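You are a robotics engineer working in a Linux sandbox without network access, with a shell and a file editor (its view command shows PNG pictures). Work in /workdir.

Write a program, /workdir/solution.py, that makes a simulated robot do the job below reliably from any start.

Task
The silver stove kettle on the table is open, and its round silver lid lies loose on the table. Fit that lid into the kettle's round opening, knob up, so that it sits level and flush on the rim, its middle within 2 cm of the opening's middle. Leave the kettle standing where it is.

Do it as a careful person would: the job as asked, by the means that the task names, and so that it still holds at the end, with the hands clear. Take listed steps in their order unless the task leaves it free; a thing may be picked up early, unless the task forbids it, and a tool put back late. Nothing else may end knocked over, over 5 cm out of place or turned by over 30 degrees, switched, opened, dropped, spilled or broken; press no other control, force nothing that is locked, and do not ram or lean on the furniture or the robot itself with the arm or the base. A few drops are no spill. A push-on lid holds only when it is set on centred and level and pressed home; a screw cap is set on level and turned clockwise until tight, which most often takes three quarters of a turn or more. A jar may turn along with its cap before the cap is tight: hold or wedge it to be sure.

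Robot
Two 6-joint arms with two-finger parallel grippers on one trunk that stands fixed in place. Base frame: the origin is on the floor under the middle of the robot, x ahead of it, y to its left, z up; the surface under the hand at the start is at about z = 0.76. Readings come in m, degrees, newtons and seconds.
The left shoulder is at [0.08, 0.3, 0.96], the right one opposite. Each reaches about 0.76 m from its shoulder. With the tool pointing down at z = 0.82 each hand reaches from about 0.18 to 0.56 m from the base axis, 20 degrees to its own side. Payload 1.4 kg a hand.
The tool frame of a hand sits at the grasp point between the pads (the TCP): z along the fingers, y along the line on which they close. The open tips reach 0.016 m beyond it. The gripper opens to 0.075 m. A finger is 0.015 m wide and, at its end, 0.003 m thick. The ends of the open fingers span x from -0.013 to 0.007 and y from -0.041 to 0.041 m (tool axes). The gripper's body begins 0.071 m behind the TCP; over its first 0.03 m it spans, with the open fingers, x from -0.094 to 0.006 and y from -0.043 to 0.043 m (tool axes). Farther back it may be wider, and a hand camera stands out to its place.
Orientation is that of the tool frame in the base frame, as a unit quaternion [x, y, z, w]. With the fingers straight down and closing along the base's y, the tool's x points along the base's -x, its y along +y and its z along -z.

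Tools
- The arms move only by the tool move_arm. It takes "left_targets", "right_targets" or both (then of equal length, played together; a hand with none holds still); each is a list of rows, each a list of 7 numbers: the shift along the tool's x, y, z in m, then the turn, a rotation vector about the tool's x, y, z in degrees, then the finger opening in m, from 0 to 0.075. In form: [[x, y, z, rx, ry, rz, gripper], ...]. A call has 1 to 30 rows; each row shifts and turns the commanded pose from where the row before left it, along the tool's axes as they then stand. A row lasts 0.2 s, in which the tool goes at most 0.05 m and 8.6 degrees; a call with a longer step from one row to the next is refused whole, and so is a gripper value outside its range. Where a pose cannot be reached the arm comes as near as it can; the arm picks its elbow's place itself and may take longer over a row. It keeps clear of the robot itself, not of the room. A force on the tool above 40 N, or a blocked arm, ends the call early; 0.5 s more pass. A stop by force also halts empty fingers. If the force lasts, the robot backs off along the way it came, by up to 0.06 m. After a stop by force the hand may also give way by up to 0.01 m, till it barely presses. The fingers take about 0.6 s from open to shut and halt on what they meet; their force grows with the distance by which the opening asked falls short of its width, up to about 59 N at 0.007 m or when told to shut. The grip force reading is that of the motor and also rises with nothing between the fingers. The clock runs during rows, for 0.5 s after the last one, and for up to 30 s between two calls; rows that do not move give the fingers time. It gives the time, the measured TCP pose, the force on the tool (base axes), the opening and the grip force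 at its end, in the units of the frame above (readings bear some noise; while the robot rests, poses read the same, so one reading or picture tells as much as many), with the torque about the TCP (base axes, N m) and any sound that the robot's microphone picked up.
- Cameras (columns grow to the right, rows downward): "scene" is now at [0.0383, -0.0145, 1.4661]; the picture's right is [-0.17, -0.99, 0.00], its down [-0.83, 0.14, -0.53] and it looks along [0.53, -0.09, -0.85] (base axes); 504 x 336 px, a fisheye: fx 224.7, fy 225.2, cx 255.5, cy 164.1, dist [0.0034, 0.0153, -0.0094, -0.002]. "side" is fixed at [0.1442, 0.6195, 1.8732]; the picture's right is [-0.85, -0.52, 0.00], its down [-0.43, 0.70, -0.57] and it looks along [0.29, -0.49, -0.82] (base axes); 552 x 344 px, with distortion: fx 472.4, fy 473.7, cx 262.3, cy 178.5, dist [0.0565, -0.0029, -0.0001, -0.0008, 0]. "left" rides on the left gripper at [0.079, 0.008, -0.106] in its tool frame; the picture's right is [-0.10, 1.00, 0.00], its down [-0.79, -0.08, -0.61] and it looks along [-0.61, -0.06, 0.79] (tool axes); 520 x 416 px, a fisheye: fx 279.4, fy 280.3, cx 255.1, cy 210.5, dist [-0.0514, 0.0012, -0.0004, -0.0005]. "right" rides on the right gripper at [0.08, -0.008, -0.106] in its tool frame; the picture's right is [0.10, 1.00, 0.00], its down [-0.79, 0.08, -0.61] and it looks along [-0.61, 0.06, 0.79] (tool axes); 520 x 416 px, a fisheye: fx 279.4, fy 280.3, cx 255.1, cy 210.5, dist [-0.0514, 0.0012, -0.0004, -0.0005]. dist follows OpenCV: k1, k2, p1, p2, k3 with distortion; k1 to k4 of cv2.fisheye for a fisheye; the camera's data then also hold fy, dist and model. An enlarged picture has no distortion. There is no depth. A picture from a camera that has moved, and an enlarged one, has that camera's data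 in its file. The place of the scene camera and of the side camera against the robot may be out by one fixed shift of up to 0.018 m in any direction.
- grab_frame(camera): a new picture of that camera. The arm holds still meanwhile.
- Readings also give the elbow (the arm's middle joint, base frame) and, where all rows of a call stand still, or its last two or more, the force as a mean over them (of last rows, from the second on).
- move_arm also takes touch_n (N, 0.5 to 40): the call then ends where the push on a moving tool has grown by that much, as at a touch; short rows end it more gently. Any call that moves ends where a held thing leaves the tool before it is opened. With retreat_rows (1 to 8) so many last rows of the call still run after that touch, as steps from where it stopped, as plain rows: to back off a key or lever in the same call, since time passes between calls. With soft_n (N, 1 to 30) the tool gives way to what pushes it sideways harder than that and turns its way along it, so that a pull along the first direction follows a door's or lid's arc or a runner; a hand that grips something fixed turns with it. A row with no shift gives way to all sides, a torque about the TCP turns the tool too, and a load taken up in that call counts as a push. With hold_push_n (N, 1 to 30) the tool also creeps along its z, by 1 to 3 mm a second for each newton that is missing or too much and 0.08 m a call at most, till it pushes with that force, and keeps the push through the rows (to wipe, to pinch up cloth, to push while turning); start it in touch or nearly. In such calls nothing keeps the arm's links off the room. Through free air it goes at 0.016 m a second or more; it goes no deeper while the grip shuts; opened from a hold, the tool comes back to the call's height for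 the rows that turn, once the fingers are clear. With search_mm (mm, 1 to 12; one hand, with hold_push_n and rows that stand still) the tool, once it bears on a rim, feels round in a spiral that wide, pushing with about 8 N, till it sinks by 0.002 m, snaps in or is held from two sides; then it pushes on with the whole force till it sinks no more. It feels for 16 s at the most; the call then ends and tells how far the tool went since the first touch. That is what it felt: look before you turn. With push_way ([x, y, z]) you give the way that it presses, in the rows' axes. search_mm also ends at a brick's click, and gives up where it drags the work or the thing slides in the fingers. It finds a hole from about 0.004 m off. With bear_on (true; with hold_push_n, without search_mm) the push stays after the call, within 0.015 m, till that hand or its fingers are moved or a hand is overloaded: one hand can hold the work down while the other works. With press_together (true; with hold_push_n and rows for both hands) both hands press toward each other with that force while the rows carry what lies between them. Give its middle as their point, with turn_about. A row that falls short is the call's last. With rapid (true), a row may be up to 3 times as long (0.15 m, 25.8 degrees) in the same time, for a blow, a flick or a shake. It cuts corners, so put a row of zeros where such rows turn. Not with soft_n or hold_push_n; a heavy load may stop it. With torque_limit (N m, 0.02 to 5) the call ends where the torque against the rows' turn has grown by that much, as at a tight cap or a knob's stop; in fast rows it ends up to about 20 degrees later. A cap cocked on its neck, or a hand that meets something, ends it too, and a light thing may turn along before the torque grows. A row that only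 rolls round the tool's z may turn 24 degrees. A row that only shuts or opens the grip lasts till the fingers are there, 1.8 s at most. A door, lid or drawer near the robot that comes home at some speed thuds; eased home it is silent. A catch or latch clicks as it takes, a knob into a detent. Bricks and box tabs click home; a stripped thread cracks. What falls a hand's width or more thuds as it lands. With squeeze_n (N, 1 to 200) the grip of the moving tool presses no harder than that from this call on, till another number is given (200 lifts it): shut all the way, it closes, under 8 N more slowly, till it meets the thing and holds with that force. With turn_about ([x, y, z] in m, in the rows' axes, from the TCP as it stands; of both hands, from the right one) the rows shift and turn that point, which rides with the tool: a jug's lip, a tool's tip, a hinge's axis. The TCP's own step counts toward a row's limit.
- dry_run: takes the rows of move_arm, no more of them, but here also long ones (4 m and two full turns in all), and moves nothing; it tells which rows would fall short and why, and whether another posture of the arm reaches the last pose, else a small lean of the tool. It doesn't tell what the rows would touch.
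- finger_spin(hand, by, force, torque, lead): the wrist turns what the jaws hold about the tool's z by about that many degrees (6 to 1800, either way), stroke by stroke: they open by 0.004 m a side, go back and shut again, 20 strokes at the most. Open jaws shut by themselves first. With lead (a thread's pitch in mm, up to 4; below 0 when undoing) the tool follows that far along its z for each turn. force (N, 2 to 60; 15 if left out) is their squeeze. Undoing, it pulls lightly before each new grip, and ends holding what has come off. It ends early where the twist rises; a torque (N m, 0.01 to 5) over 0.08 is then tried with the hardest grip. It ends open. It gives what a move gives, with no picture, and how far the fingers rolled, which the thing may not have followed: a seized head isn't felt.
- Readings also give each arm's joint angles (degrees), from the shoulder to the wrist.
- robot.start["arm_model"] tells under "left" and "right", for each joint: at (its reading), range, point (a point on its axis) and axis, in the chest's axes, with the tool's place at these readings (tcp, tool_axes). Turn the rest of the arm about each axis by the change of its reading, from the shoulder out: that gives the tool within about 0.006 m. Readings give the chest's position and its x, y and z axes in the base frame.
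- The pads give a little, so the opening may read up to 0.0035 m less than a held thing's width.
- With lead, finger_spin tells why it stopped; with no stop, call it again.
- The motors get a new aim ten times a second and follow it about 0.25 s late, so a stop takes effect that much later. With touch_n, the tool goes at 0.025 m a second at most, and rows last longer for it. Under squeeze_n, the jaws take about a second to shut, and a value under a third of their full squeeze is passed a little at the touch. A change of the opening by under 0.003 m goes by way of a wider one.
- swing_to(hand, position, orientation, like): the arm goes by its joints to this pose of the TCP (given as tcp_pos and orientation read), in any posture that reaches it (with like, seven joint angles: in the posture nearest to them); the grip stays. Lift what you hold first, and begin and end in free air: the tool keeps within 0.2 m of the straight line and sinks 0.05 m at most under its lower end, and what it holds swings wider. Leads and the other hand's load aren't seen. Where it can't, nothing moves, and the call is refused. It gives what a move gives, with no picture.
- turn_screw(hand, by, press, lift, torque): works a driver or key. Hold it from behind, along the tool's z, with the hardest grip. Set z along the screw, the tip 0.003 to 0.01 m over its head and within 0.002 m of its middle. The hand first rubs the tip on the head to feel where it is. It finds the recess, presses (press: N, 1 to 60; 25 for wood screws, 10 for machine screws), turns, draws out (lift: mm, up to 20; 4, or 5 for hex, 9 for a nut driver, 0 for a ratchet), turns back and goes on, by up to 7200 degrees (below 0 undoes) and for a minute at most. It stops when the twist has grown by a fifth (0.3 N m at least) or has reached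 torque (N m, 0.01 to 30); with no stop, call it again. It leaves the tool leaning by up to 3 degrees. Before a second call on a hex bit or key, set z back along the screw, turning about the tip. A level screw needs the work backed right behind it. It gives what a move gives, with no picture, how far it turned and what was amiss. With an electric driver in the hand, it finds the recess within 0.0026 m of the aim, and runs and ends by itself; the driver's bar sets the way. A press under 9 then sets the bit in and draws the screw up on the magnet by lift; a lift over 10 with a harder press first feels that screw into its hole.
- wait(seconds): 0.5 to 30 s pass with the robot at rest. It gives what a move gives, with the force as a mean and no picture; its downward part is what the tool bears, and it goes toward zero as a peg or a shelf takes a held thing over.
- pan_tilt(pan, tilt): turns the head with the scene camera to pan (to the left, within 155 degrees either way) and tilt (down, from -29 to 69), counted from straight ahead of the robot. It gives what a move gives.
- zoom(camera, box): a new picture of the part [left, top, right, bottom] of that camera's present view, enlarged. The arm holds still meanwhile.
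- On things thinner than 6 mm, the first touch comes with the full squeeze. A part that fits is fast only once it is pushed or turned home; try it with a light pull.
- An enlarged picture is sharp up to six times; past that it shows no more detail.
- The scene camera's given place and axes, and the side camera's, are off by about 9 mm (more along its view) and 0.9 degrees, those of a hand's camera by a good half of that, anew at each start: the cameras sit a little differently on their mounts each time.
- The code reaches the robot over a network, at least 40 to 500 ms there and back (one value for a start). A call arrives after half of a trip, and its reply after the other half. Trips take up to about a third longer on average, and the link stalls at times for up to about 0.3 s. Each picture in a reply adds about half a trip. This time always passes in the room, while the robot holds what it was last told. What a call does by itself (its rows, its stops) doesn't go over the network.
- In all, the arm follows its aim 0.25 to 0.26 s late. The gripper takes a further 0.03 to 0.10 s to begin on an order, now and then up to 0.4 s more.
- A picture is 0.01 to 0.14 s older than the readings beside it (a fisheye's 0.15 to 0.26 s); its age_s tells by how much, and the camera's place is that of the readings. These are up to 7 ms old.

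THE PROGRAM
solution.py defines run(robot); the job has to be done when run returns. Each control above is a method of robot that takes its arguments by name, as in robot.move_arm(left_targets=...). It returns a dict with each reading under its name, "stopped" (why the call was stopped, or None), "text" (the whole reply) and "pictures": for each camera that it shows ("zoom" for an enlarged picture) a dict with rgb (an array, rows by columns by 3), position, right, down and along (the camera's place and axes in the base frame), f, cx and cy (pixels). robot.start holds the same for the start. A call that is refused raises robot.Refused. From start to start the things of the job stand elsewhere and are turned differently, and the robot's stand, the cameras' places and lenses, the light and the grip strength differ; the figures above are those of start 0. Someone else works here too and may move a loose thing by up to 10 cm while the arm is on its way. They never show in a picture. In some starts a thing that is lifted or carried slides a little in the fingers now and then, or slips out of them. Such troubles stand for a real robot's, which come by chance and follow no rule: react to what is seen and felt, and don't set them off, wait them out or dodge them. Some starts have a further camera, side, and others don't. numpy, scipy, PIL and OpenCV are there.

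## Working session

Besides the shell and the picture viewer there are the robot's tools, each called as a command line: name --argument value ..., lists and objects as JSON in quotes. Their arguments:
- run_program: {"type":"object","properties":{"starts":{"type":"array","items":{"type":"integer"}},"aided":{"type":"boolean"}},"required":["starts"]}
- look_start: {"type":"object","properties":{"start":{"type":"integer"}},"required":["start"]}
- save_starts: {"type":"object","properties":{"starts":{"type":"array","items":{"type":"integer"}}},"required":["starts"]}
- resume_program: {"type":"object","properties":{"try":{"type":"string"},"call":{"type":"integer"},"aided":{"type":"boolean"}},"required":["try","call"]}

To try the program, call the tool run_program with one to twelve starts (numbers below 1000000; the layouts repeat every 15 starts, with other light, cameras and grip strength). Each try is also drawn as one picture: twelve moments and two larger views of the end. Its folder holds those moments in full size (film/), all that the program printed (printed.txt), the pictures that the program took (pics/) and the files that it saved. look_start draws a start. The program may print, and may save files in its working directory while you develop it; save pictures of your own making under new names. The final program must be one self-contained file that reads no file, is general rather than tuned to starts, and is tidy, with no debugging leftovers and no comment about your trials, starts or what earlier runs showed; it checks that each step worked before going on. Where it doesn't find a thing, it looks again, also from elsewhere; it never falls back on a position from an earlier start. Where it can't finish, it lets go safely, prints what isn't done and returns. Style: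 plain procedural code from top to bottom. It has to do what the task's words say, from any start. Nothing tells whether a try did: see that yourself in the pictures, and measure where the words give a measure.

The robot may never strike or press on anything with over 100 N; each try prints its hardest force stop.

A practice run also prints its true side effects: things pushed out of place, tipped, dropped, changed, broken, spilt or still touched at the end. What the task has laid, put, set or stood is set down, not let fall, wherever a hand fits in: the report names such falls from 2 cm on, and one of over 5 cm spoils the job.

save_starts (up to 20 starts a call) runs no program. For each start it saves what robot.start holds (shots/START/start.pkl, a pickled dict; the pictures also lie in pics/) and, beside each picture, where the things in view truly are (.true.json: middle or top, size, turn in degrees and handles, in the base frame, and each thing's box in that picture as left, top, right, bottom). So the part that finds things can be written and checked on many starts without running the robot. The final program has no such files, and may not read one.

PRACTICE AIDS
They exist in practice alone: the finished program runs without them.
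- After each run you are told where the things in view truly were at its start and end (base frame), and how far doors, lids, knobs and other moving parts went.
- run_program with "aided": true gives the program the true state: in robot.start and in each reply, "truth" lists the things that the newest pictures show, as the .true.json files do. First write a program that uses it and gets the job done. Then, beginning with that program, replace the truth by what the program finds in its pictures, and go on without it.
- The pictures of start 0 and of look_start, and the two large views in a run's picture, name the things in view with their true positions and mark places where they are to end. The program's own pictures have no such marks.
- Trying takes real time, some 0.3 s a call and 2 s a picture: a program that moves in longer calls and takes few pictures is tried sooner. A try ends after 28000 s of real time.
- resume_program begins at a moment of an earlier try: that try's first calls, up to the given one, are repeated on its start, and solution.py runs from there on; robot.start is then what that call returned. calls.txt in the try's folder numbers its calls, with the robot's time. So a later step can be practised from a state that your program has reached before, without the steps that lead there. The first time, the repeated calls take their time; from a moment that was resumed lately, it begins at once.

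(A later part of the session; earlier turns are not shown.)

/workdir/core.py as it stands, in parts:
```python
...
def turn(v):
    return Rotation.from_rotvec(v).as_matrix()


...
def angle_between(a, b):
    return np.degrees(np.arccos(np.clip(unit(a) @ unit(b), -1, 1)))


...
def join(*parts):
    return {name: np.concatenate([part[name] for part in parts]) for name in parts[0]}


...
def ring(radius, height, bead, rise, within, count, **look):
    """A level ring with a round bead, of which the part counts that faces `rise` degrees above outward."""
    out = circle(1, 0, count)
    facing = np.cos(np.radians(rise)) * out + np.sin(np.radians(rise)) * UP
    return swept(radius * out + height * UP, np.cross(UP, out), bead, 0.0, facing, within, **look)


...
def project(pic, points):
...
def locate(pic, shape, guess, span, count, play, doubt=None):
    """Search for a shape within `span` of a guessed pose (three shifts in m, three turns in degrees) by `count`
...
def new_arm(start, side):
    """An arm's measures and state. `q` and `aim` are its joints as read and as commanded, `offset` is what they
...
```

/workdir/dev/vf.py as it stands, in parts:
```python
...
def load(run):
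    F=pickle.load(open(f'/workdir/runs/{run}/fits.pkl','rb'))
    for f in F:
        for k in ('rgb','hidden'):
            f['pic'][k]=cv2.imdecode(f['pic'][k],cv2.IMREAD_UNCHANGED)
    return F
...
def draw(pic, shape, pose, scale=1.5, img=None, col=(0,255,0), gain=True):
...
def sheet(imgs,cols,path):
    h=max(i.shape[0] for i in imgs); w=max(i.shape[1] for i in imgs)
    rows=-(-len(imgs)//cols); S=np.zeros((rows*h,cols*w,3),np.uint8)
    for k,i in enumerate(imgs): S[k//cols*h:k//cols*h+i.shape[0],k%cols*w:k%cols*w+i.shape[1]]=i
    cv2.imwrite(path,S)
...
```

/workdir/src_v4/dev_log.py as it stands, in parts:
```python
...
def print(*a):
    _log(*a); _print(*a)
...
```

View /workdir/runs/049_start51/film.png

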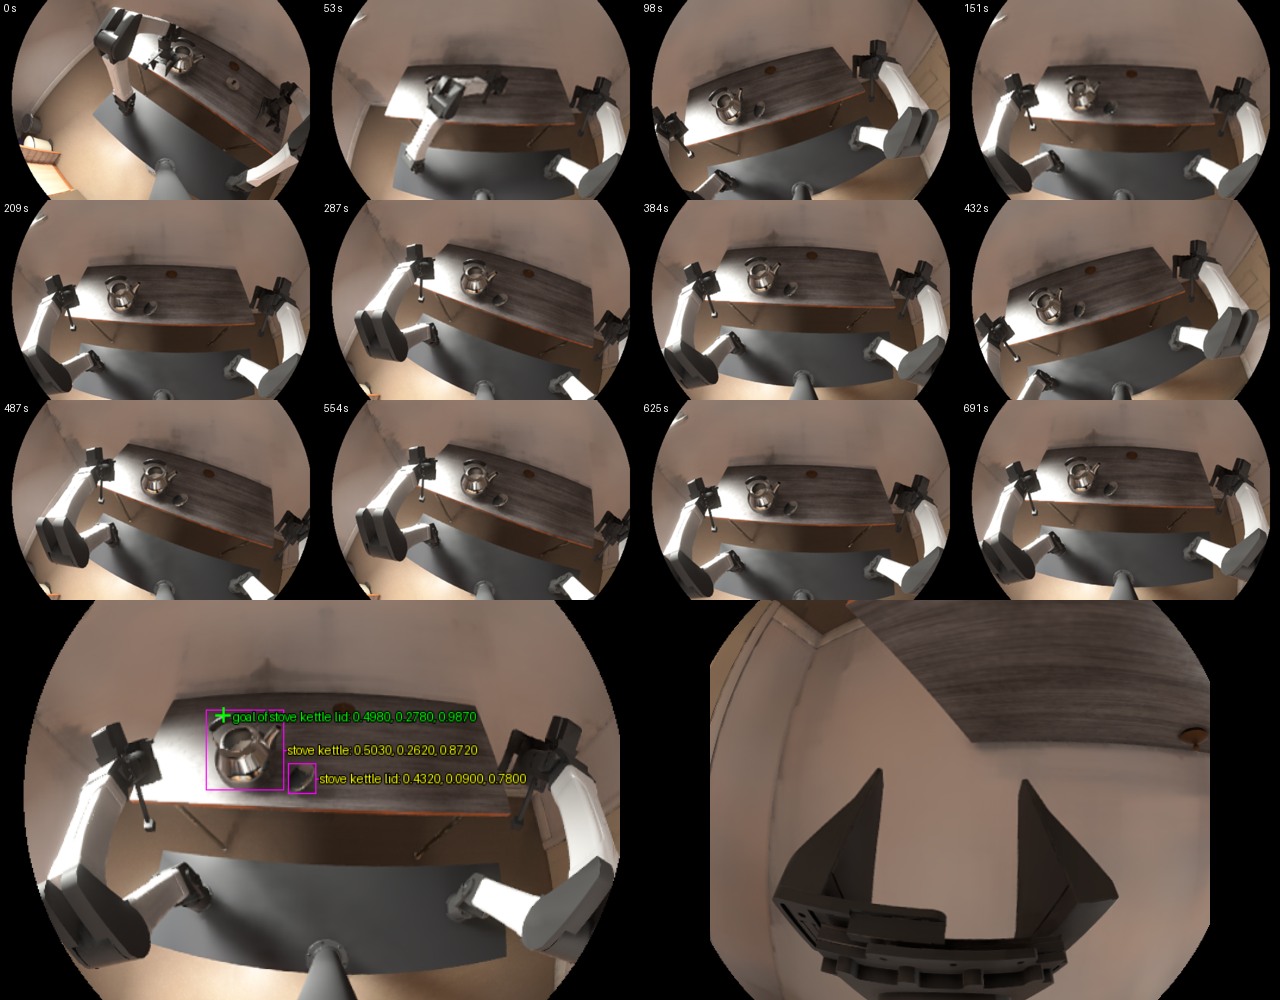

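```bash
cd /workdir && grep "fit#1[0-9]" runs/049_start51/log.txt | cut -c1-150; cat > dev/c19.py <<'E'
import sys
sys.path.insert(0,'/workdir/dev')
from vf import *
F=load('049_start51')
imgs=[]
for i,f in enumerate(F[:40]):
    if f['shape']=='KETTLE_FROM_ABOVE' and f['count']==50000 and i>5:
        pic=f['pic']; u,v=C.project(pic,np.array([0.44,0.09,0.78])).astype(int)
        im=pic['rgb'][max(v-50,0):v+50,max(u-50,0):u+50,::-1].astype(np.float32)
        im=(255*(im/255)**0.6).astype(np.uint8)
        imgs.append(cv2.resize(im,None,fx=4,fy=4,interpolation=cv2.INTER_CUBIC))
sheet(imgs[:3],3,'/workdir/v/f.png')
E
python3 dev/c19.py
```

```text
 60.6    fit#10 call 24 LID_FROM_SIDE 0.72 [ 0.4  0.7 -9.3] [ 0.2 -3.   0. ]
 74.3    fit#11 call 29 KETTLE_FROM_ABOVE 0.61 [-28.1 241.5   0.2] [ -0.2   0.5 107.2]
 74.3    fit#12 call 30 KETTLE_FROM_ABOVE 0.70 [-1.2 -1.3  1. ] [-0.1 -0.2 -0.1]
 74.3    fit#13 call 30 KETTLE_FROM_ABOVE 0.58 [0.  0.2 0.3] [-0.5 -0.1  0.1]
 74.3    fit#14 call 30 LID_FROM_ABOVE 0.43 [207.3 -70.8  -1.2] [-0.   0.2  0. ]
 74.3    fit#15 call 30 SMALL_LID 0.32 [-76.7  48.2   0.1] [-0. -0. -0.]
 74.3    fit#16 call 30 LID_FROM_ABOVE 0.40 [125.1 372.2   0.1] [ 0.  -0.1 -0. ]
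 74.3    fit#17 call 31 LID_FROM_ABOVE 0.21 [-2.9  0.2 -0.3] [-0.2  0.4  0. ]
 86.5    fit#18 call 34 KETTLE_FROM_ABOVE 0.60 [-24.4  40.    2.5] [ -0.3   0.4 107.3]
 86.5    fit#19 call 35 KETTLE_FROM_ABOVE 0.68 [-0.5 -1.1  1.2] [-0.  -0.4 -0.2]
238.9    fit#100 call 101 SMALL_LID 0.48 [-74.2  37.9  -0.2] [-0. -0.  0.]
238.9    fit#101 call 101 LID_FROM_ABOVE 0.44 [-81.5  57.2   0.4] [ 0. -0.  0.]
238.9    fit#102 call 102 LID_FROM_ABOVE 0.27 [0.2 1.  0.5] [-0.  -0.1 -0. ]
249.7    fit#103 call 105 KETTLE_FROM_ABOVE 0.60 [-28.2 240.8   1.6] [ -0.2   0.5 107.2]
249.7    fit#104 call 106 KETTLE_FROM_ABOVE 0.69 [-0.3 -0.6  0.4] [-0.  -0.3 -0.1]
249.7    fit#105 call 106 KETTLE_FROM_ABOVE 0.56 [ 1.3  1.  -1. ] [-0.7 -0.2  0.1]
249.7    fit#106 call 106 LID_FROM_ABOVE 0.39 [208.1 -68.9  -0.6] [-0.   0.1  0. ]
249.7    fit#107 call 106 SMALL_LID 0.30 [-72.4  55.1   0.4] [ 0. -0. -0.]
249.7    fit#108 call 106 LID_FROM_ABOVE 0.41 [133.7 374.9   0.1] [ 0.  -0.1  0. ]
249.7    fit#109 call 107 LID_FROM_ABOVE 0.22 [-3.1  1.  -0.6] [ 0.3 -0.2  0. ]
263.5    fit#110 call 109 HANDLE 0.88 [-7.6  8.1 -1.3] [ 0.1 -0.4 -1.4]
266.7    fit#111 call 111 HANDLE 0.85 [-5.8  4.5  1.4] [-0.5 -0.2  0.1]
266.7    fit#112 call 112 HANDLE 0.85 [-0.  -0.1 -0.1] [-0.  0.  0.]
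266.7    fit#113 call 112 LID_TOP 0.26 [0.1 0.1 0.9] [-0.   0.5 -0. ]
266.7    fit#114 call 112 LID_TOP 0.34 [12.8  2.3 -5.7] [1.2 0.9 0. ]
275.0    fit#115 call 116 KETTLE_FROM_ABOVE 0.62 [-28.7 241.    0.8] [ -0.2   0.4 107. ]
275.0    fit#116 call 117 KETTLE_FROM_ABOVE 0.69 [-1.5 -1.3  1.3] [ 0.  -0.2  0.1]
275.0    fit#117 call 117 KETTLE_FROM_ABOVE 0.57 [-0.   0.2  0.1] [-0.5 -0.1  0.3]
275.0    fit#118 call 117 LID_FROM_ABOVE 0.40 [206.3 -70.9  -1.2] [-0.   0.2  0. ]
275.0    fit#119 call 117 SMALL_LID 0.33 [-77.1  48.2   0. ] [-0. -0.  0.]
275.0    fit#120 call 117 LID_FROM_ABOVE 0.41 [123.9 371.8   0.1] [ 0.  -0.1 -0. ]
275.0    fit#121 call 118 LID_FROM_ABOVE 0.20 [-2.6  0.6 -0.7] [-0.3  0.4 -0. ]
286.3    fit#122 call 121 KETTLE_FROM_ABOVE 0.59 [-25.   39.7   3.2] [ -0.3   0.4 107.1]
286.3    fit#123 call 122 KETTLE_FROM_ABOVE 0.69 [ 0.2 -0.7 -0. ] [-0.1 -0.2 -0. ]
286.3    fit#124 call 122 KETTLE_FROM_ABOVE 0.56 [ 2.8  2.  -2.6] [-0.3 -0.3  0.2]
286.3    fit#125 call 122 LID_FROM_ABOVE 0.46 [ 213.  -276.2   -1.8] [ 0.   0.2 -0. ]
286.3    fit#126 call 122 SMALL_LID 0.30 [ -65.7 -143.4   -0.3] [-0.  0.  0.]
286.3    fit#127 call 122 LID_FROM_ABOVE 0.44 [136.  160.5   0.1] [ 0.1 -0.1  0. ]
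286.3    fit#128 call 123 LID_FROM_ABOVE 0.21 [-2.7  2.  -0.6] [-0.2  0.2 -0. ]
298.0    fit#129 call 126 KETTLE_FROM_ABOVE 0.25 [-98.5 381.    1.5] [  0.    0.  -77.1]
298.0    fit#130 call 127 KETTLE_FROM_ABOVE 0.17 [-0.2 -0.6  1.8] [-0.1  0.  -0.8]
298.0    fit#131 call 127 KETTLE_FROM_ABOVE 0.17 [0.5 0.2 0.4] [-0.  -0.  -2.4]
305.7    fit#132 call 130 KETTLE_FROM_ABOVE 0.45 [-26.7 251.   -9.4] [  0.    0.1 108. ]
305.7    fit#133 call 131 KETTLE_FROM_ABOVE 0.51 [ 1.1 -1.6 -3.9] [ 0.2  0.2 -0.2]
305.7    fit#134 call 131 KETTLE_FROM_ABOVE 0.45 [ 1.6 -1.8 -5.8] [ 0.2  0.5 -0.3]
305.7    fit#135 call 131 LID_FROM_ABOVE 0.43 [211.6 -52.7  -0.6] [-0.   0.1 -0. ]
305.7    fit#136 call 131 SMALL_LID 0.47 [-74.3  37.9  -0.2] [-0. -0. -0.]
305.7    fit#137 call 131 LID_FROM_ABOVE 0.45 [-81.5  57.3   0.5] [ 0. -0.  0.]
305.7    fit#138 call 132 LID_FROM_ABOVE 0.27 [ 0.1 -0.2 -0.5] [-0.1 -0.  -0. ]
316.4    fit#139 call 135 KETTLE_FROM_ABOVE 0.61 [-28.4 240.7   1.8] [ -0.2   0.5 107.2]
316.4    fit#140 call 136 KETTLE_FROM_ABOVE 0.69 [-1.2 -1.3  0.9] [-0.1 -0.2 -0. ]
316.4    fit#141 call 136 KETTLE_FROM_ABOVE 0.55 [ 1.6  1.3 -1.7] [-0.6 -0.   0.2]
316.4    fit#142 call 136 LID_FROM_ABOVE 0.42 [207.7 -74.5  -1.6] [ 0.   0.2 -0. ]
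316.4    fit#143 call 136 SMALL_LID 0.29 [-71.5  61.8  -0.1] [-0.  0.  0.]
316.4    fit#144 call 136 LID_FROM_ABOVE 0.43 [132.8 374.9   0.1] [ 0.1 -0.1 -0. ]
316.4    fit#145 call 137 LID_FROM_ABOVE 0.21 [-2.6  0.9 -0.8] [ 0.1 -0.2  0. ]
330.2    fit#146 call 139 HANDLE 0.88 [-0.7  8.7 -1.3] [ 0.8 -0.1 -0.7]
333.5    fit#147 call 141 HANDLE 0.85 [-5.1  5.2  1.5] [-0.6 -0.2  0. ]
333.5    fit#148 call 142 HANDLE 0.85 [ 0.  -0.2 -0.1] [-0.1 -0.  -0. ]
333.5    fit#149 call 142 LID_TOP 0.28 [0.3 0.1 1.1] [ 0.   0.4 -0. ]
333.5    fit#150 call 142 LID_TOP 0.34 [12.8  2.3 -6.5] [-1.5  4.3 -0. ]
341.7    fit#151 call 146 KETTLE_FROM_ABOVE 0.62 [-28.1 241.3   0.4] [ -0.2   0.4 107.1]
341.7    fit#152 call 147 KETTLE_FROM_ABOVE 0.70 [-1.9 -1.5  1.9] [ 0.  -0.3  0. ]
341.7    fit#153 call 147 KETTLE_FROM_ABOVE 0.57 [-0.1  0.3 -0. ] [-0.4 -0.1  0.2]
341.7    fit#154 call 147 LID_FROM_ABOVE 0.41 [206.8 -69.7  -1.1] [-0.   0.1  0. ]
341.7    fit#155 call 147 SMALL_LID 0.33 [-77.2  48.1  -0. ] [-0. -0.  0.]
341.7    fit#156 call 147 LID_FROM_ABOVE 0.48 [124.7 370.4   0.1] [ 0.  -0.1  0. ]
341.7    fit#157 call 148 LID_FROM_ABOVE 0.21 [-1.4 -1.5 -0.6] [-0.1  0.3  0. ]
353.1    fit#158 call 151 KETTLE_FROM_ABOVE 0.60 [-24.4  40.    2.9] [ -0.3   0.3 107.3]
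353.1    fit#159 call 152 KETTLE_FROM_ABOVE 0.68 [-0.8 -1.5  0.8] [-0.2 -0.2 -0.3]
353.1    fit#160 call 152 KETTLE_FROM_ABOVE 0.55 [ 2.   1.2 -1.9] [-0.4 -0.3 -0.1]
353.1    fit#161 call 152 LID_FROM_ABOVE 0.43 [ 213.1 -276.5   -1.5] [0.  0.1 0. ]
353.1    fit#162 call 152 SMALL_LID 0.33 [ -69.1 -139.5   -0. ] [-0. -0.  0.]
353.1    fit#163 call 152 LID_FROM_ABOVE 0.43 [136.5 160.1   0.1] [ 0.  -0.1 -0. ]
353.1    fit#164 call 153 LID_FROM_ABOVE 0.21 [-3.6  2.5 -0.7] [-0.3  0.2 -0. ]
364.9    fit#165 call 156 KETTLE_FROM_ABOVE 0.26 [-98.3 381.2   0.8] [  0.    0.  -76.5]
364.9    fit#166 call 157 KETTLE_FROM_ABOVE 0.17 [ 0.4 -2.9 -1.6] [-0.   0.6  1.9]
364.9    fit#167 call 157 KETTLE_FROM_ABOVE 0.18 [ 0.6 -3.5 -1.6] [-0.4  0.6  2.9]
372.8    fit#168 call 160 KETTLE_FROM_ABOVE 0.45 [-26.8 251.   -9.4] [  0.    0.2 107.9]
372.8    fit#169 call 161 KETTLE_FROM_ABOVE 0.51 [ 1.4 -1.7 -4.2] [ 0.1  0.1 -0.2]
372.8    fit#170 call 161 KETTLE_FROM_ABOVE 0.46 [ 2.  -1.8 -5.9] [ 0.1  0.4 -0.3]
372.8    fit#171 call 161 LID_FROM_ABOVE 0.43 [211.6 -53.3  -0.6] [-0.   0.1 -0. ]
372.8    fit#172 call 161 SMALL_LID 0.49 [-74.   37.5  -0.4] [ 0. -0.  0.]
372.8    fit#173 call 161 LID_FROM_ABOVE 0.68 [-83.5  63.3  -0.2] [-0. -0. -0.]
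372.8    fit#174 call 162 LID_FROM_ABOVE 0.27 [ 2.  -5.6  1.6] [-0.2 -0.1 -0. ]
383.5    fit#175 call 165 KETTLE_FROM_ABOVE 0.61 [-27.7 240.9   1.4] [ -0.2   0.5 107.2]
383.5    fit#176 call 166 KETTLE_FROM_ABOVE 0.69 [-1.1 -0.8  0.6] [-0.1 -0.2 -0. ]
383.5    fit#177 call 166 KETTLE_FROM_ABOVE 0.58 [-0.5 -0.1  0. ] [-0.8  0.   0.1]
383.5    fit#178 call 166 LID_FROM_ABOVE 0.41 [209.5 -76.6  -0.9] [0.  0.1 0. ]
383.5    fit#179 call 166 SMALL_LID 0.29 [-70.5  61.1  -0.2] [-0.  0.  0.]
383.5    fit#180 call 166 LID_FROM_ABOVE 0.41 [134.  374.8   0.1] [ 0.  -0.1  0. ]
383.5    fit#181 call 167 LID_FROM_ABOVE 0.22 [-2.8  1.6 -1.1] [ 0.1 -0.2  0. ]
397.1    fit#182 call 169 HANDLE 0.87 [2.5 4.9 1.2] [ 0.3 -0.7 -1.1]
400.0    fit#183 call 171 HANDLE 0.86 [ 0.8  2.2 -0.1] [-0.1 -0.   0. ]
400.0    fit#184 call 172 HANDLE 0.86 [ 0.1 -0.1 -0. ] [-0.  0.  0.]
400.0    fit#185 call 172 LID_TOP 0.26 [0.1 0.2 1.1] [0.1 0.6 0. ]
400.0    fit#186 call 172 LID_TOP 0.36 [11.8  1.5 -6.2] [-1.7  4.8 -0. ]
408.1    fit#187 call 176 KETTLE_FROM_ABOVE 0.61 [-28.4 241.2   0.8] [ -0.2   0.4 107.1]
408.1    fit#188 call 177 KETTLE_FROM_ABOVE 0.69 [-1.  -1.   0.6] [-0.  -0.1  0.1]
408.1    fit#189 call 177 KETTLE_FROM_ABOVE 0.57 [-0.1  0.2  0.1] [-0.5 -0.1  0.2]
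408.1    fit#190 call 177 LID_FROM_ABOVE 0.40 [207.5 -70.8  -1.2] [-0.   0.2 -0. ]
408.1    fit#191 call 177 SMALL_LID 0.32 [-76.3  48.2  -0.1] [-0. -0.  0.]
408.1    fit#192 call 177 LID_FROM_ABOVE 0.49 [125.4 371.5   0.1] [ 0.  -0.1  0. ]
408.1    fit#193 call 178 LID_FROM_ABOVE 0.21 [-2.  -0.7 -0.7] [-0.3  0.4 -0. ]
419.8    fit#194 call 181 KETTLE_FROM_ABOVE 0.60 [-24.5  40.1   2.6] [ -0.3   0.4 107.3]
419.8    fit#195 call 182 KETTLE_FROM_ABOVE 0.69 [-1.2 -1.8  1.7] [-0.1 -0.3 -0.3]
419.8    fit#196 call 182 KETTLE_FROM_ABOVE 0.56 [ 1.7  1.  -1.3] [-0.4 -0.2 -0.1]
419.8    fit#197 call 182 LID_FROM_ABOVE 0.42 [ 211.7 -277.4   -1.4] [0.  0.1 0. ]
419.8    fit#198 call 182 SMALL_LID 0.33 [ -68.8 -140.9   -0.2] [-0.  0.  0.]
419.8    fit#199 call 182 LID_FROM_ABOVE 0.43 [135.6 159.6   0.1] [ 0.  -0.1 -0. ]
```

View /workdir/v/f.png

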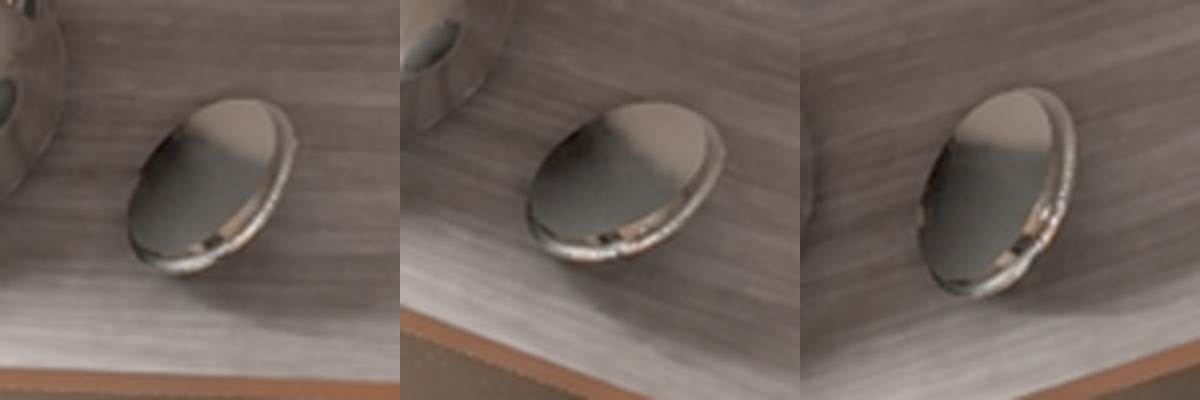

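```bash
cd /workdir && for d in $(grep -l "slipped out" runs/*/log.txt | xargs -n1 dirname); do echo "== $d"; grep "in hand\|slipped\|left the tool" $d/log.txt | sed 's/; the commanded.*//' | cut -c1-110 | head -8; done 2>&1 | tail -80
echo; python3 - <<'E'
import glob,re,numpy as np
for d in sorted(glob.glob('/workdir/runs/04[389]_*')):
    K=[np.array(m.split(),float) for m in re.findall(r'in hand: knob \[([^\]]*)\]',open(d+'/log.txt').read())]
    dev=max(np.linalg.norm(k-[-1,0,5]) for k in K)
    if dev>4.5: print(d[-11:],[k[[0,2]].tolist() for k in K])
E
```

```text
== runs/023_start17
 50.5 !! move_arm stopped in row 8 (right hand): the held thing left the tool
 50.5 Setback: the lid slipped out of the fingers
 85.0 !! move_arm stopped in row 7 (right hand): the held thing left the tool
 85.0 Setback: the lid slipped out of the fingers
121.3  in hand: knob [-1.3  0.1  4.4] pitch 37.8 roll 0.5 w 0.0221
126.6  in hand: knob [-1.3  0.2  4.4] pitch 37.9 roll 0.5 w 0.0221
139.9  in hand: knob [-1.4  0.2  5.3] pitch 37.4 roll 0.6 w 0.0221
== runs/023_start6
 56.6 !! move_arm stopped in row 7 (left hand): the held thing left the tool
 56.6 Setback: the lid slipped out of the fingers
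100.1  in hand: knob [-0.7 -0.1  4.9] pitch 38.2 roll -0.2 w 0.0221
105.6  in hand: knob [-0.7 -0.   4.9] pitch 38.1 roll 0.1 w 0.0221
118.8  in hand: knob [-0.8 -0.   5.3] pitch 37.7 roll 0.0 w 0.0221
340.1 !! move_arm stopped in row 5 (left hand): the held thing left the tool
340.1 Setback: the lid slipped out of the fingers
== runs/023_start8
 52.7  in hand: knob [-0.4  0.1  3.8] pitch 36.6 roll -0.1 w 0.0218
 59.2  in hand: knob [-0.6  0.2  4.1] pitch 36.9 roll -0.3 w 0.0218
 76.7  in hand: knob [-0.7  0.1  4.9] pitch 36.6 roll -0.1 w 0.0218
271.3 !! move_arm stopped in row 6 (right hand): the held thing left the tool
271.3 Setback: the lid slipped out of the fingers
== runs/034_start8
246.1 !! move_arm stopped in row 15 (right hand): the held thing left the tool
    raise Setback("the lid slipped out of the fingers")
<run_path>.Setback: the lid slipped out of the fingers
== runs/038_start8
238.5 !! move_arm stopped in row 8 (right hand): the held thing left the tool
238.5 Setback the lid slipped out of the fingers
422.9  in hand: knob [-2.3  0.1  5.6] pitch 37.2 roll -0.2 w 0.0218
428.7  in hand: knob [-2.3  0.1  5.6] pitch 37.3 roll 0.3 w 0.0218
440.8  in hand: knob [-2.5  0.1  6. ] pitch 37.3 roll 0.2 w 0.0218
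== runs/045_start14
 58.0  in hand: knob [ 4.1 -0.1  7.6] pitch 37.4 roll -2.3 w 0.0234
 61.3 !! move_arm stopped in row 1 (right hand): the held thing left the tool
 61.3 Setback: the lid slipped out of the fingers
 96.8 !! move_arm stopped in row 7 (right hand): the held thing left the tool
 96.8 Setback: the lid slipped out of the fingers
133.4  in hand: knob [-0.8  0.1  3.3] pitch 37.8 roll 0.4 w 0.022
137.7  in hand: knob [-0.9 -0.   3.4] pitch 37.9 roll 0.5 w 0.022
152.4  in hand: knob [-1.   0.   4.1] pitch 37.6 roll 0.6 w 0.022
== runs/047_start3
 46.9  in hand: knob [-0.8  0.2  3.6] pitch 38.2 roll 0.3 w 0.022
 50.6 !! move_arm stopped in row 5 (right hand): the held thing left the tool
 50.6 Setback: the lid slipped out of the fingers.
 86.3  in hand: knob [1.1 0.1 4.7] pitch 37.9 roll -0.7 w 0.022
 94.5  in hand: knob [1.1 0.1 4.5] pitch 38.1 roll -0.4 w 0.022
149.6  in hand: knob [1.1 0.2 4. ] pitch 37.7 roll -0.4 w 0.022
155.0 !! move_arm stopped in row 13 (right hand): the held thing left the tool
155.0 Setback: the lid slipped out of the fingers.
== runs/048_start38
 62.5  in hand: knob [-2.  -0.1  5.6] pitch 37.8 roll -0.2 w 0.0219
 70.3 !! move_arm stopped in row 20 (left hand): the held thing left the tool
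 70.3 Setback: the lid slipped out of the fingers.
157.0  in hand: knob [ 1.9 -0.1  3.7] pitch 37.0 roll -1.9 w 0.0221
166.1  in hand: knob [ 2.5 -0.1  3. ] pitch 36.8 roll -1.1 w 0.0221
186.8  in hand: knob [ 2.5 -0.1  3.4] pitch 36.4 roll -1.1 w 0.0221
== runs/048_start39
 52.5  in hand: knob [ 0.3 -0.   3.9] pitch 37.0 roll 0.1 w 0.0221
 57.3 !! move_arm stopped in row 8 (left hand): the held thing left the tool
 57.3 Setback: the lid slipped out of the fingers.
 95.9  in hand: knob [ 2.9 -0.   3.7] pitch 36.9 roll -0.2 w 0.0219
104.4  in hand: knob [ 2.8 -0.   3.9] pitch 37.6 roll -0.1 w 0.0219
115.9  in hand: knob [ 2.7 -0.   4.5] pitch 37.4 roll -0.6 w 0.0219
270.9  in hand: knob [-1.4 -0.   4.4] pitch 37.8 roll -0.2 w 0.0221
279.7  in hand: knob [ 4.9 -0.1  9.5] pitch 38.6 roll -1.6 w 0.0219
== runs/049_start51
 60.6  in hand: knob [ 5.7 -0.4  9.3] pitch 39.6 roll -1.9 w 0.0216
 66.6 !! move_arm stopped in row 18 (left hand): the held thing left the tool
 66.6 Setback: the lid slipped out of the fingers.

048_start35 [[3.6, 6.3], [3.4, 7.1], [3.5, 7.3]]
048_start39 [[0.3, 3.9], [2.9, 3.7], [2.8, 3.9], [2.7, 4.5], [-1.4, 4.4], [4.9, 9.5], [4.9, 9.9]]
049_start51 [[5.7, 9.3]]
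```

```bash
cd /workdir && cat src/x7.py dev/mkresume.py src/x3.py && python3 - <<'E'
import pickle,numpy as np,core as C
s=pickle.load(open('shots/0/start.pkl','rb'))
for side in ('left','right'):
    a=C.new_arm(s,side); print(side,np.degrees(a.low).round(),np.degrees(a.high).round(),np.degrees(a.q).round(),a.base,a.shoulder,a.upper,a.fore,a.drop,a.wrist)
E
```

```text
_well, _hover, _persist = is_well_held, hover, persist
_ans = [False, True, False, True, True, False]
def is_well_held(arm):
    return _well(arm) and (_ans.pop(0) if _ans else True)
def hover(robot, scene, arm, entry, gap, within):
    _hover(robot, scene, arm, entry, gap, within)
    if gap < 0.01: raise Setback("forced")
def persist(step, robot, scene, tries):
    return _persist(step, robot, scene, min(tries, 5))
"""mkresume.py extra.py try:call ... : solution.py that resumes with the pickled state of that call; extra.py defines resume(robot,*state)"""
import sys, pickle, zlib, base64, subprocess, numpy as np
sys.path.insert(0,'/workdir')
subprocess.run(['/workdir/build.sh'])
import core as C
states=[]
for a in sys.argv[2:]:
    run,call=a.split(':')
    S=pickle.load(open(f'/workdir/runs/{run}/states.pkl','rb'))
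    if not call.isdigit(): call=[k for k,v in S.items() if v[0]==call][-1]
    name,blob=S[int(call)]; args=pickle.loads(blob); scene=args[0]
    for arm in scene.arms.values(): arm.lens=dict(arm.lens,rgb=np.zeros_like(arm.lens['rgb']))
    key=np.r_[[C.pose_for(arm,arm.q)[0] for arm in scene.arms.values()]].ravel()
    states.append((key,args)); print(run,call,name)
blob=base64.b64encode(zlib.compress(pickle.dumps(states),9)).decode()
open('/workdir/solution.py','a').write('\n'+open(sys.argv[1]).read()+f'''
def _run(robot):
    import zlib, base64
    st = _pk.loads(zlib.decompress(base64.b64decode("{blob}")))
    key = np.r_[robot.start["left_tcp_pos"], robot.start["right_tcp_pos"]]
    args = min(st, key=lambda s: np.linalg.norm(s[0] - key))[1]
    _S["scene"] = args[0]
    resume(robot, *args)
''')
def close_on_knob(robot, arm, lid, squeeze=FIRM_SQUEEZE):
    lid, opening = compose(inverse(tool_pose(arm)), lid), arm.grip
    set_grip(robot, arm, SHUT, squeeze)
    if not 0.017 < arm.width < 0.027:
        set_grip(robot, arm, opening)
        raise Setback("the fingers missed the knob")
    axis = unit(lid[1][:, 2] * [1, 0, 1])
    arm.lid = knob_of(lid) * [1, 0, 1] - KNOB_HEIGHT * axis, np.c_[np.cross(ACROSS, axis), ACROSS, axis]
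def resume(robot, scene, arm, entry, lid):
    set_grip(robot, arm, LOOSE + 0.007)
    arm.way_out = [entry.look]
    settle(robot, arm, entry.before, within=0.003)
    arm.way_out.append(entry.before)
    for stage, within in ((0, 0.003), (1, 0.002), (2, 0.0015), (2, 0.001)):
        see_kettle(robot, scene, arm, HANDLE)
        way = way_to_knob(arm, entry, knob_of(compose(scene.kettle, lid)))
        arm.way_out[2:] = way[:stage]
        settle(robot, arm, way[stage], within, pace=0.006)
    see_kettle(robot, scene, arm, HANDLE)
    _log("seat_lid call")
    close_on_knob(robot, arm, compose(scene.kettle, lid), LIGHT_SQUEEZE)
    uphill = scene.kettle[1] @ unit(placed(lid, -0.04 * UP) * [1, 1, 0])
    _log("hinge_down call", _frame(arm) @ uphill)
    stem = (KNOB_HEIGHT - FLANGE_HEIGHT) * tool_pose(arm)[1] @ arm.lid[1][:, 2]
    for off, up in ((np.hypot(*lid[0][:2]), 0.013), (0.002, 0.013), (0.002, 0.005), (-0.001, 0.005), (-0.004, 0.005), (-0.004, 0.005)):
        nudge(robot, scene, arm, entry, placed(scene.kettle, (RIM_HEIGHT + up) * UP) + off * uphill + stem)
    arm.way_out = [entry.look, entry.before] + way_to_knob(arm, entry, held_knob(arm) + 0.002 * UP)[:2]
    let_go(robot, arm, LOOSE)
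    back_out(robot, arm)
    print(is_flush(see_lid_on_kettle(robot, scene, arm)))
left [-173.  -88.  -12. -254.  -88. -118.] [148. 118. 161. -78.  88. 118.] [  -0.   27.   79. -106.   -0.   -0.] [0.06   0.3002 0.919 ] (np.float64(0.020000249998437525), np.float64(0.04090000000000005)) 0.26399321960989836 0.25215842242526815 0.07403808121631522 [-4.40593553e-02 -8.14231816e-06 -1.66248461e-01]
right [-148.  -88.  -12. -254.  -88. -118.] [173. 118. 161. -78.  88. 118.] [  -0.   27.   80. -106.   -0.    0.] [ 0.06   -0.2998  0.919 ] (np.float64(0.020000249998437525), np.float64(0.04090000000000005)) 0.26399232943401973 0.25224246272188194 0.07398342868638873 [-4.40750728e-02 -2.77344994e-05 -1.66326233e-01]
```

```bash
cd /workdir && cat > dev/c20.py <<'E'
import sys,time
sys.path.insert(0,'/workdir/dev')
from vf import *
U=C.join(C.ring(0.0478,0.0084,0.0012,30,63,72),C.ring(0.0432,0,0,0,90,72))
F=load('049_start51')
imgs=[]
for i,f in enumerate(F[:45]):
    if f['shape']=='SMALL_LID' and i>6:
        pic=f['pic']; mid=f['guess'][0]
        g=(mid+0.035*C.UP, C.turn(np.radians(215)*C.ACROSS))
        t=time.time()
        pose,s=C.locate(pic,U,g,[0.28,0.45,0,0,0,180],60000,0.005,[1,1,0.005,1,1,360])
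        n=-pose[1][:,2]
        print(i,'%.2f'%s,pose[0]*1000,'az %.0f tilt %.1f'%(np.degrees(np.arctan2(n[1],n[0])),C.angle_between(n,C.UP)),'%.1fs'%(time.time()-t))
        im=draw(pic,U,pose,4)
        u,v=(4*C.project(pic,pose[0])).astype(int)
        imgs.append(im[max(v-160,0):v+160,max(u-160,0):u+160])
sheet(imgs,4,'/workdir/v/f.png')
E
python3 dev/c20.py
```

```text
15 0.63 [445.7  91.  797.2] az 79 tilt 34.7 1.9s
22 0.62 [449.   89.8 800.5] az 79 tilt 34.6 1.7s
31 0.62 [450.6 101.3 782.9] az 78 tilt 35.1 1.6s
38 0.62 [445.6  91.1 799.1] az 79 tilt 34.6 1.7s
```

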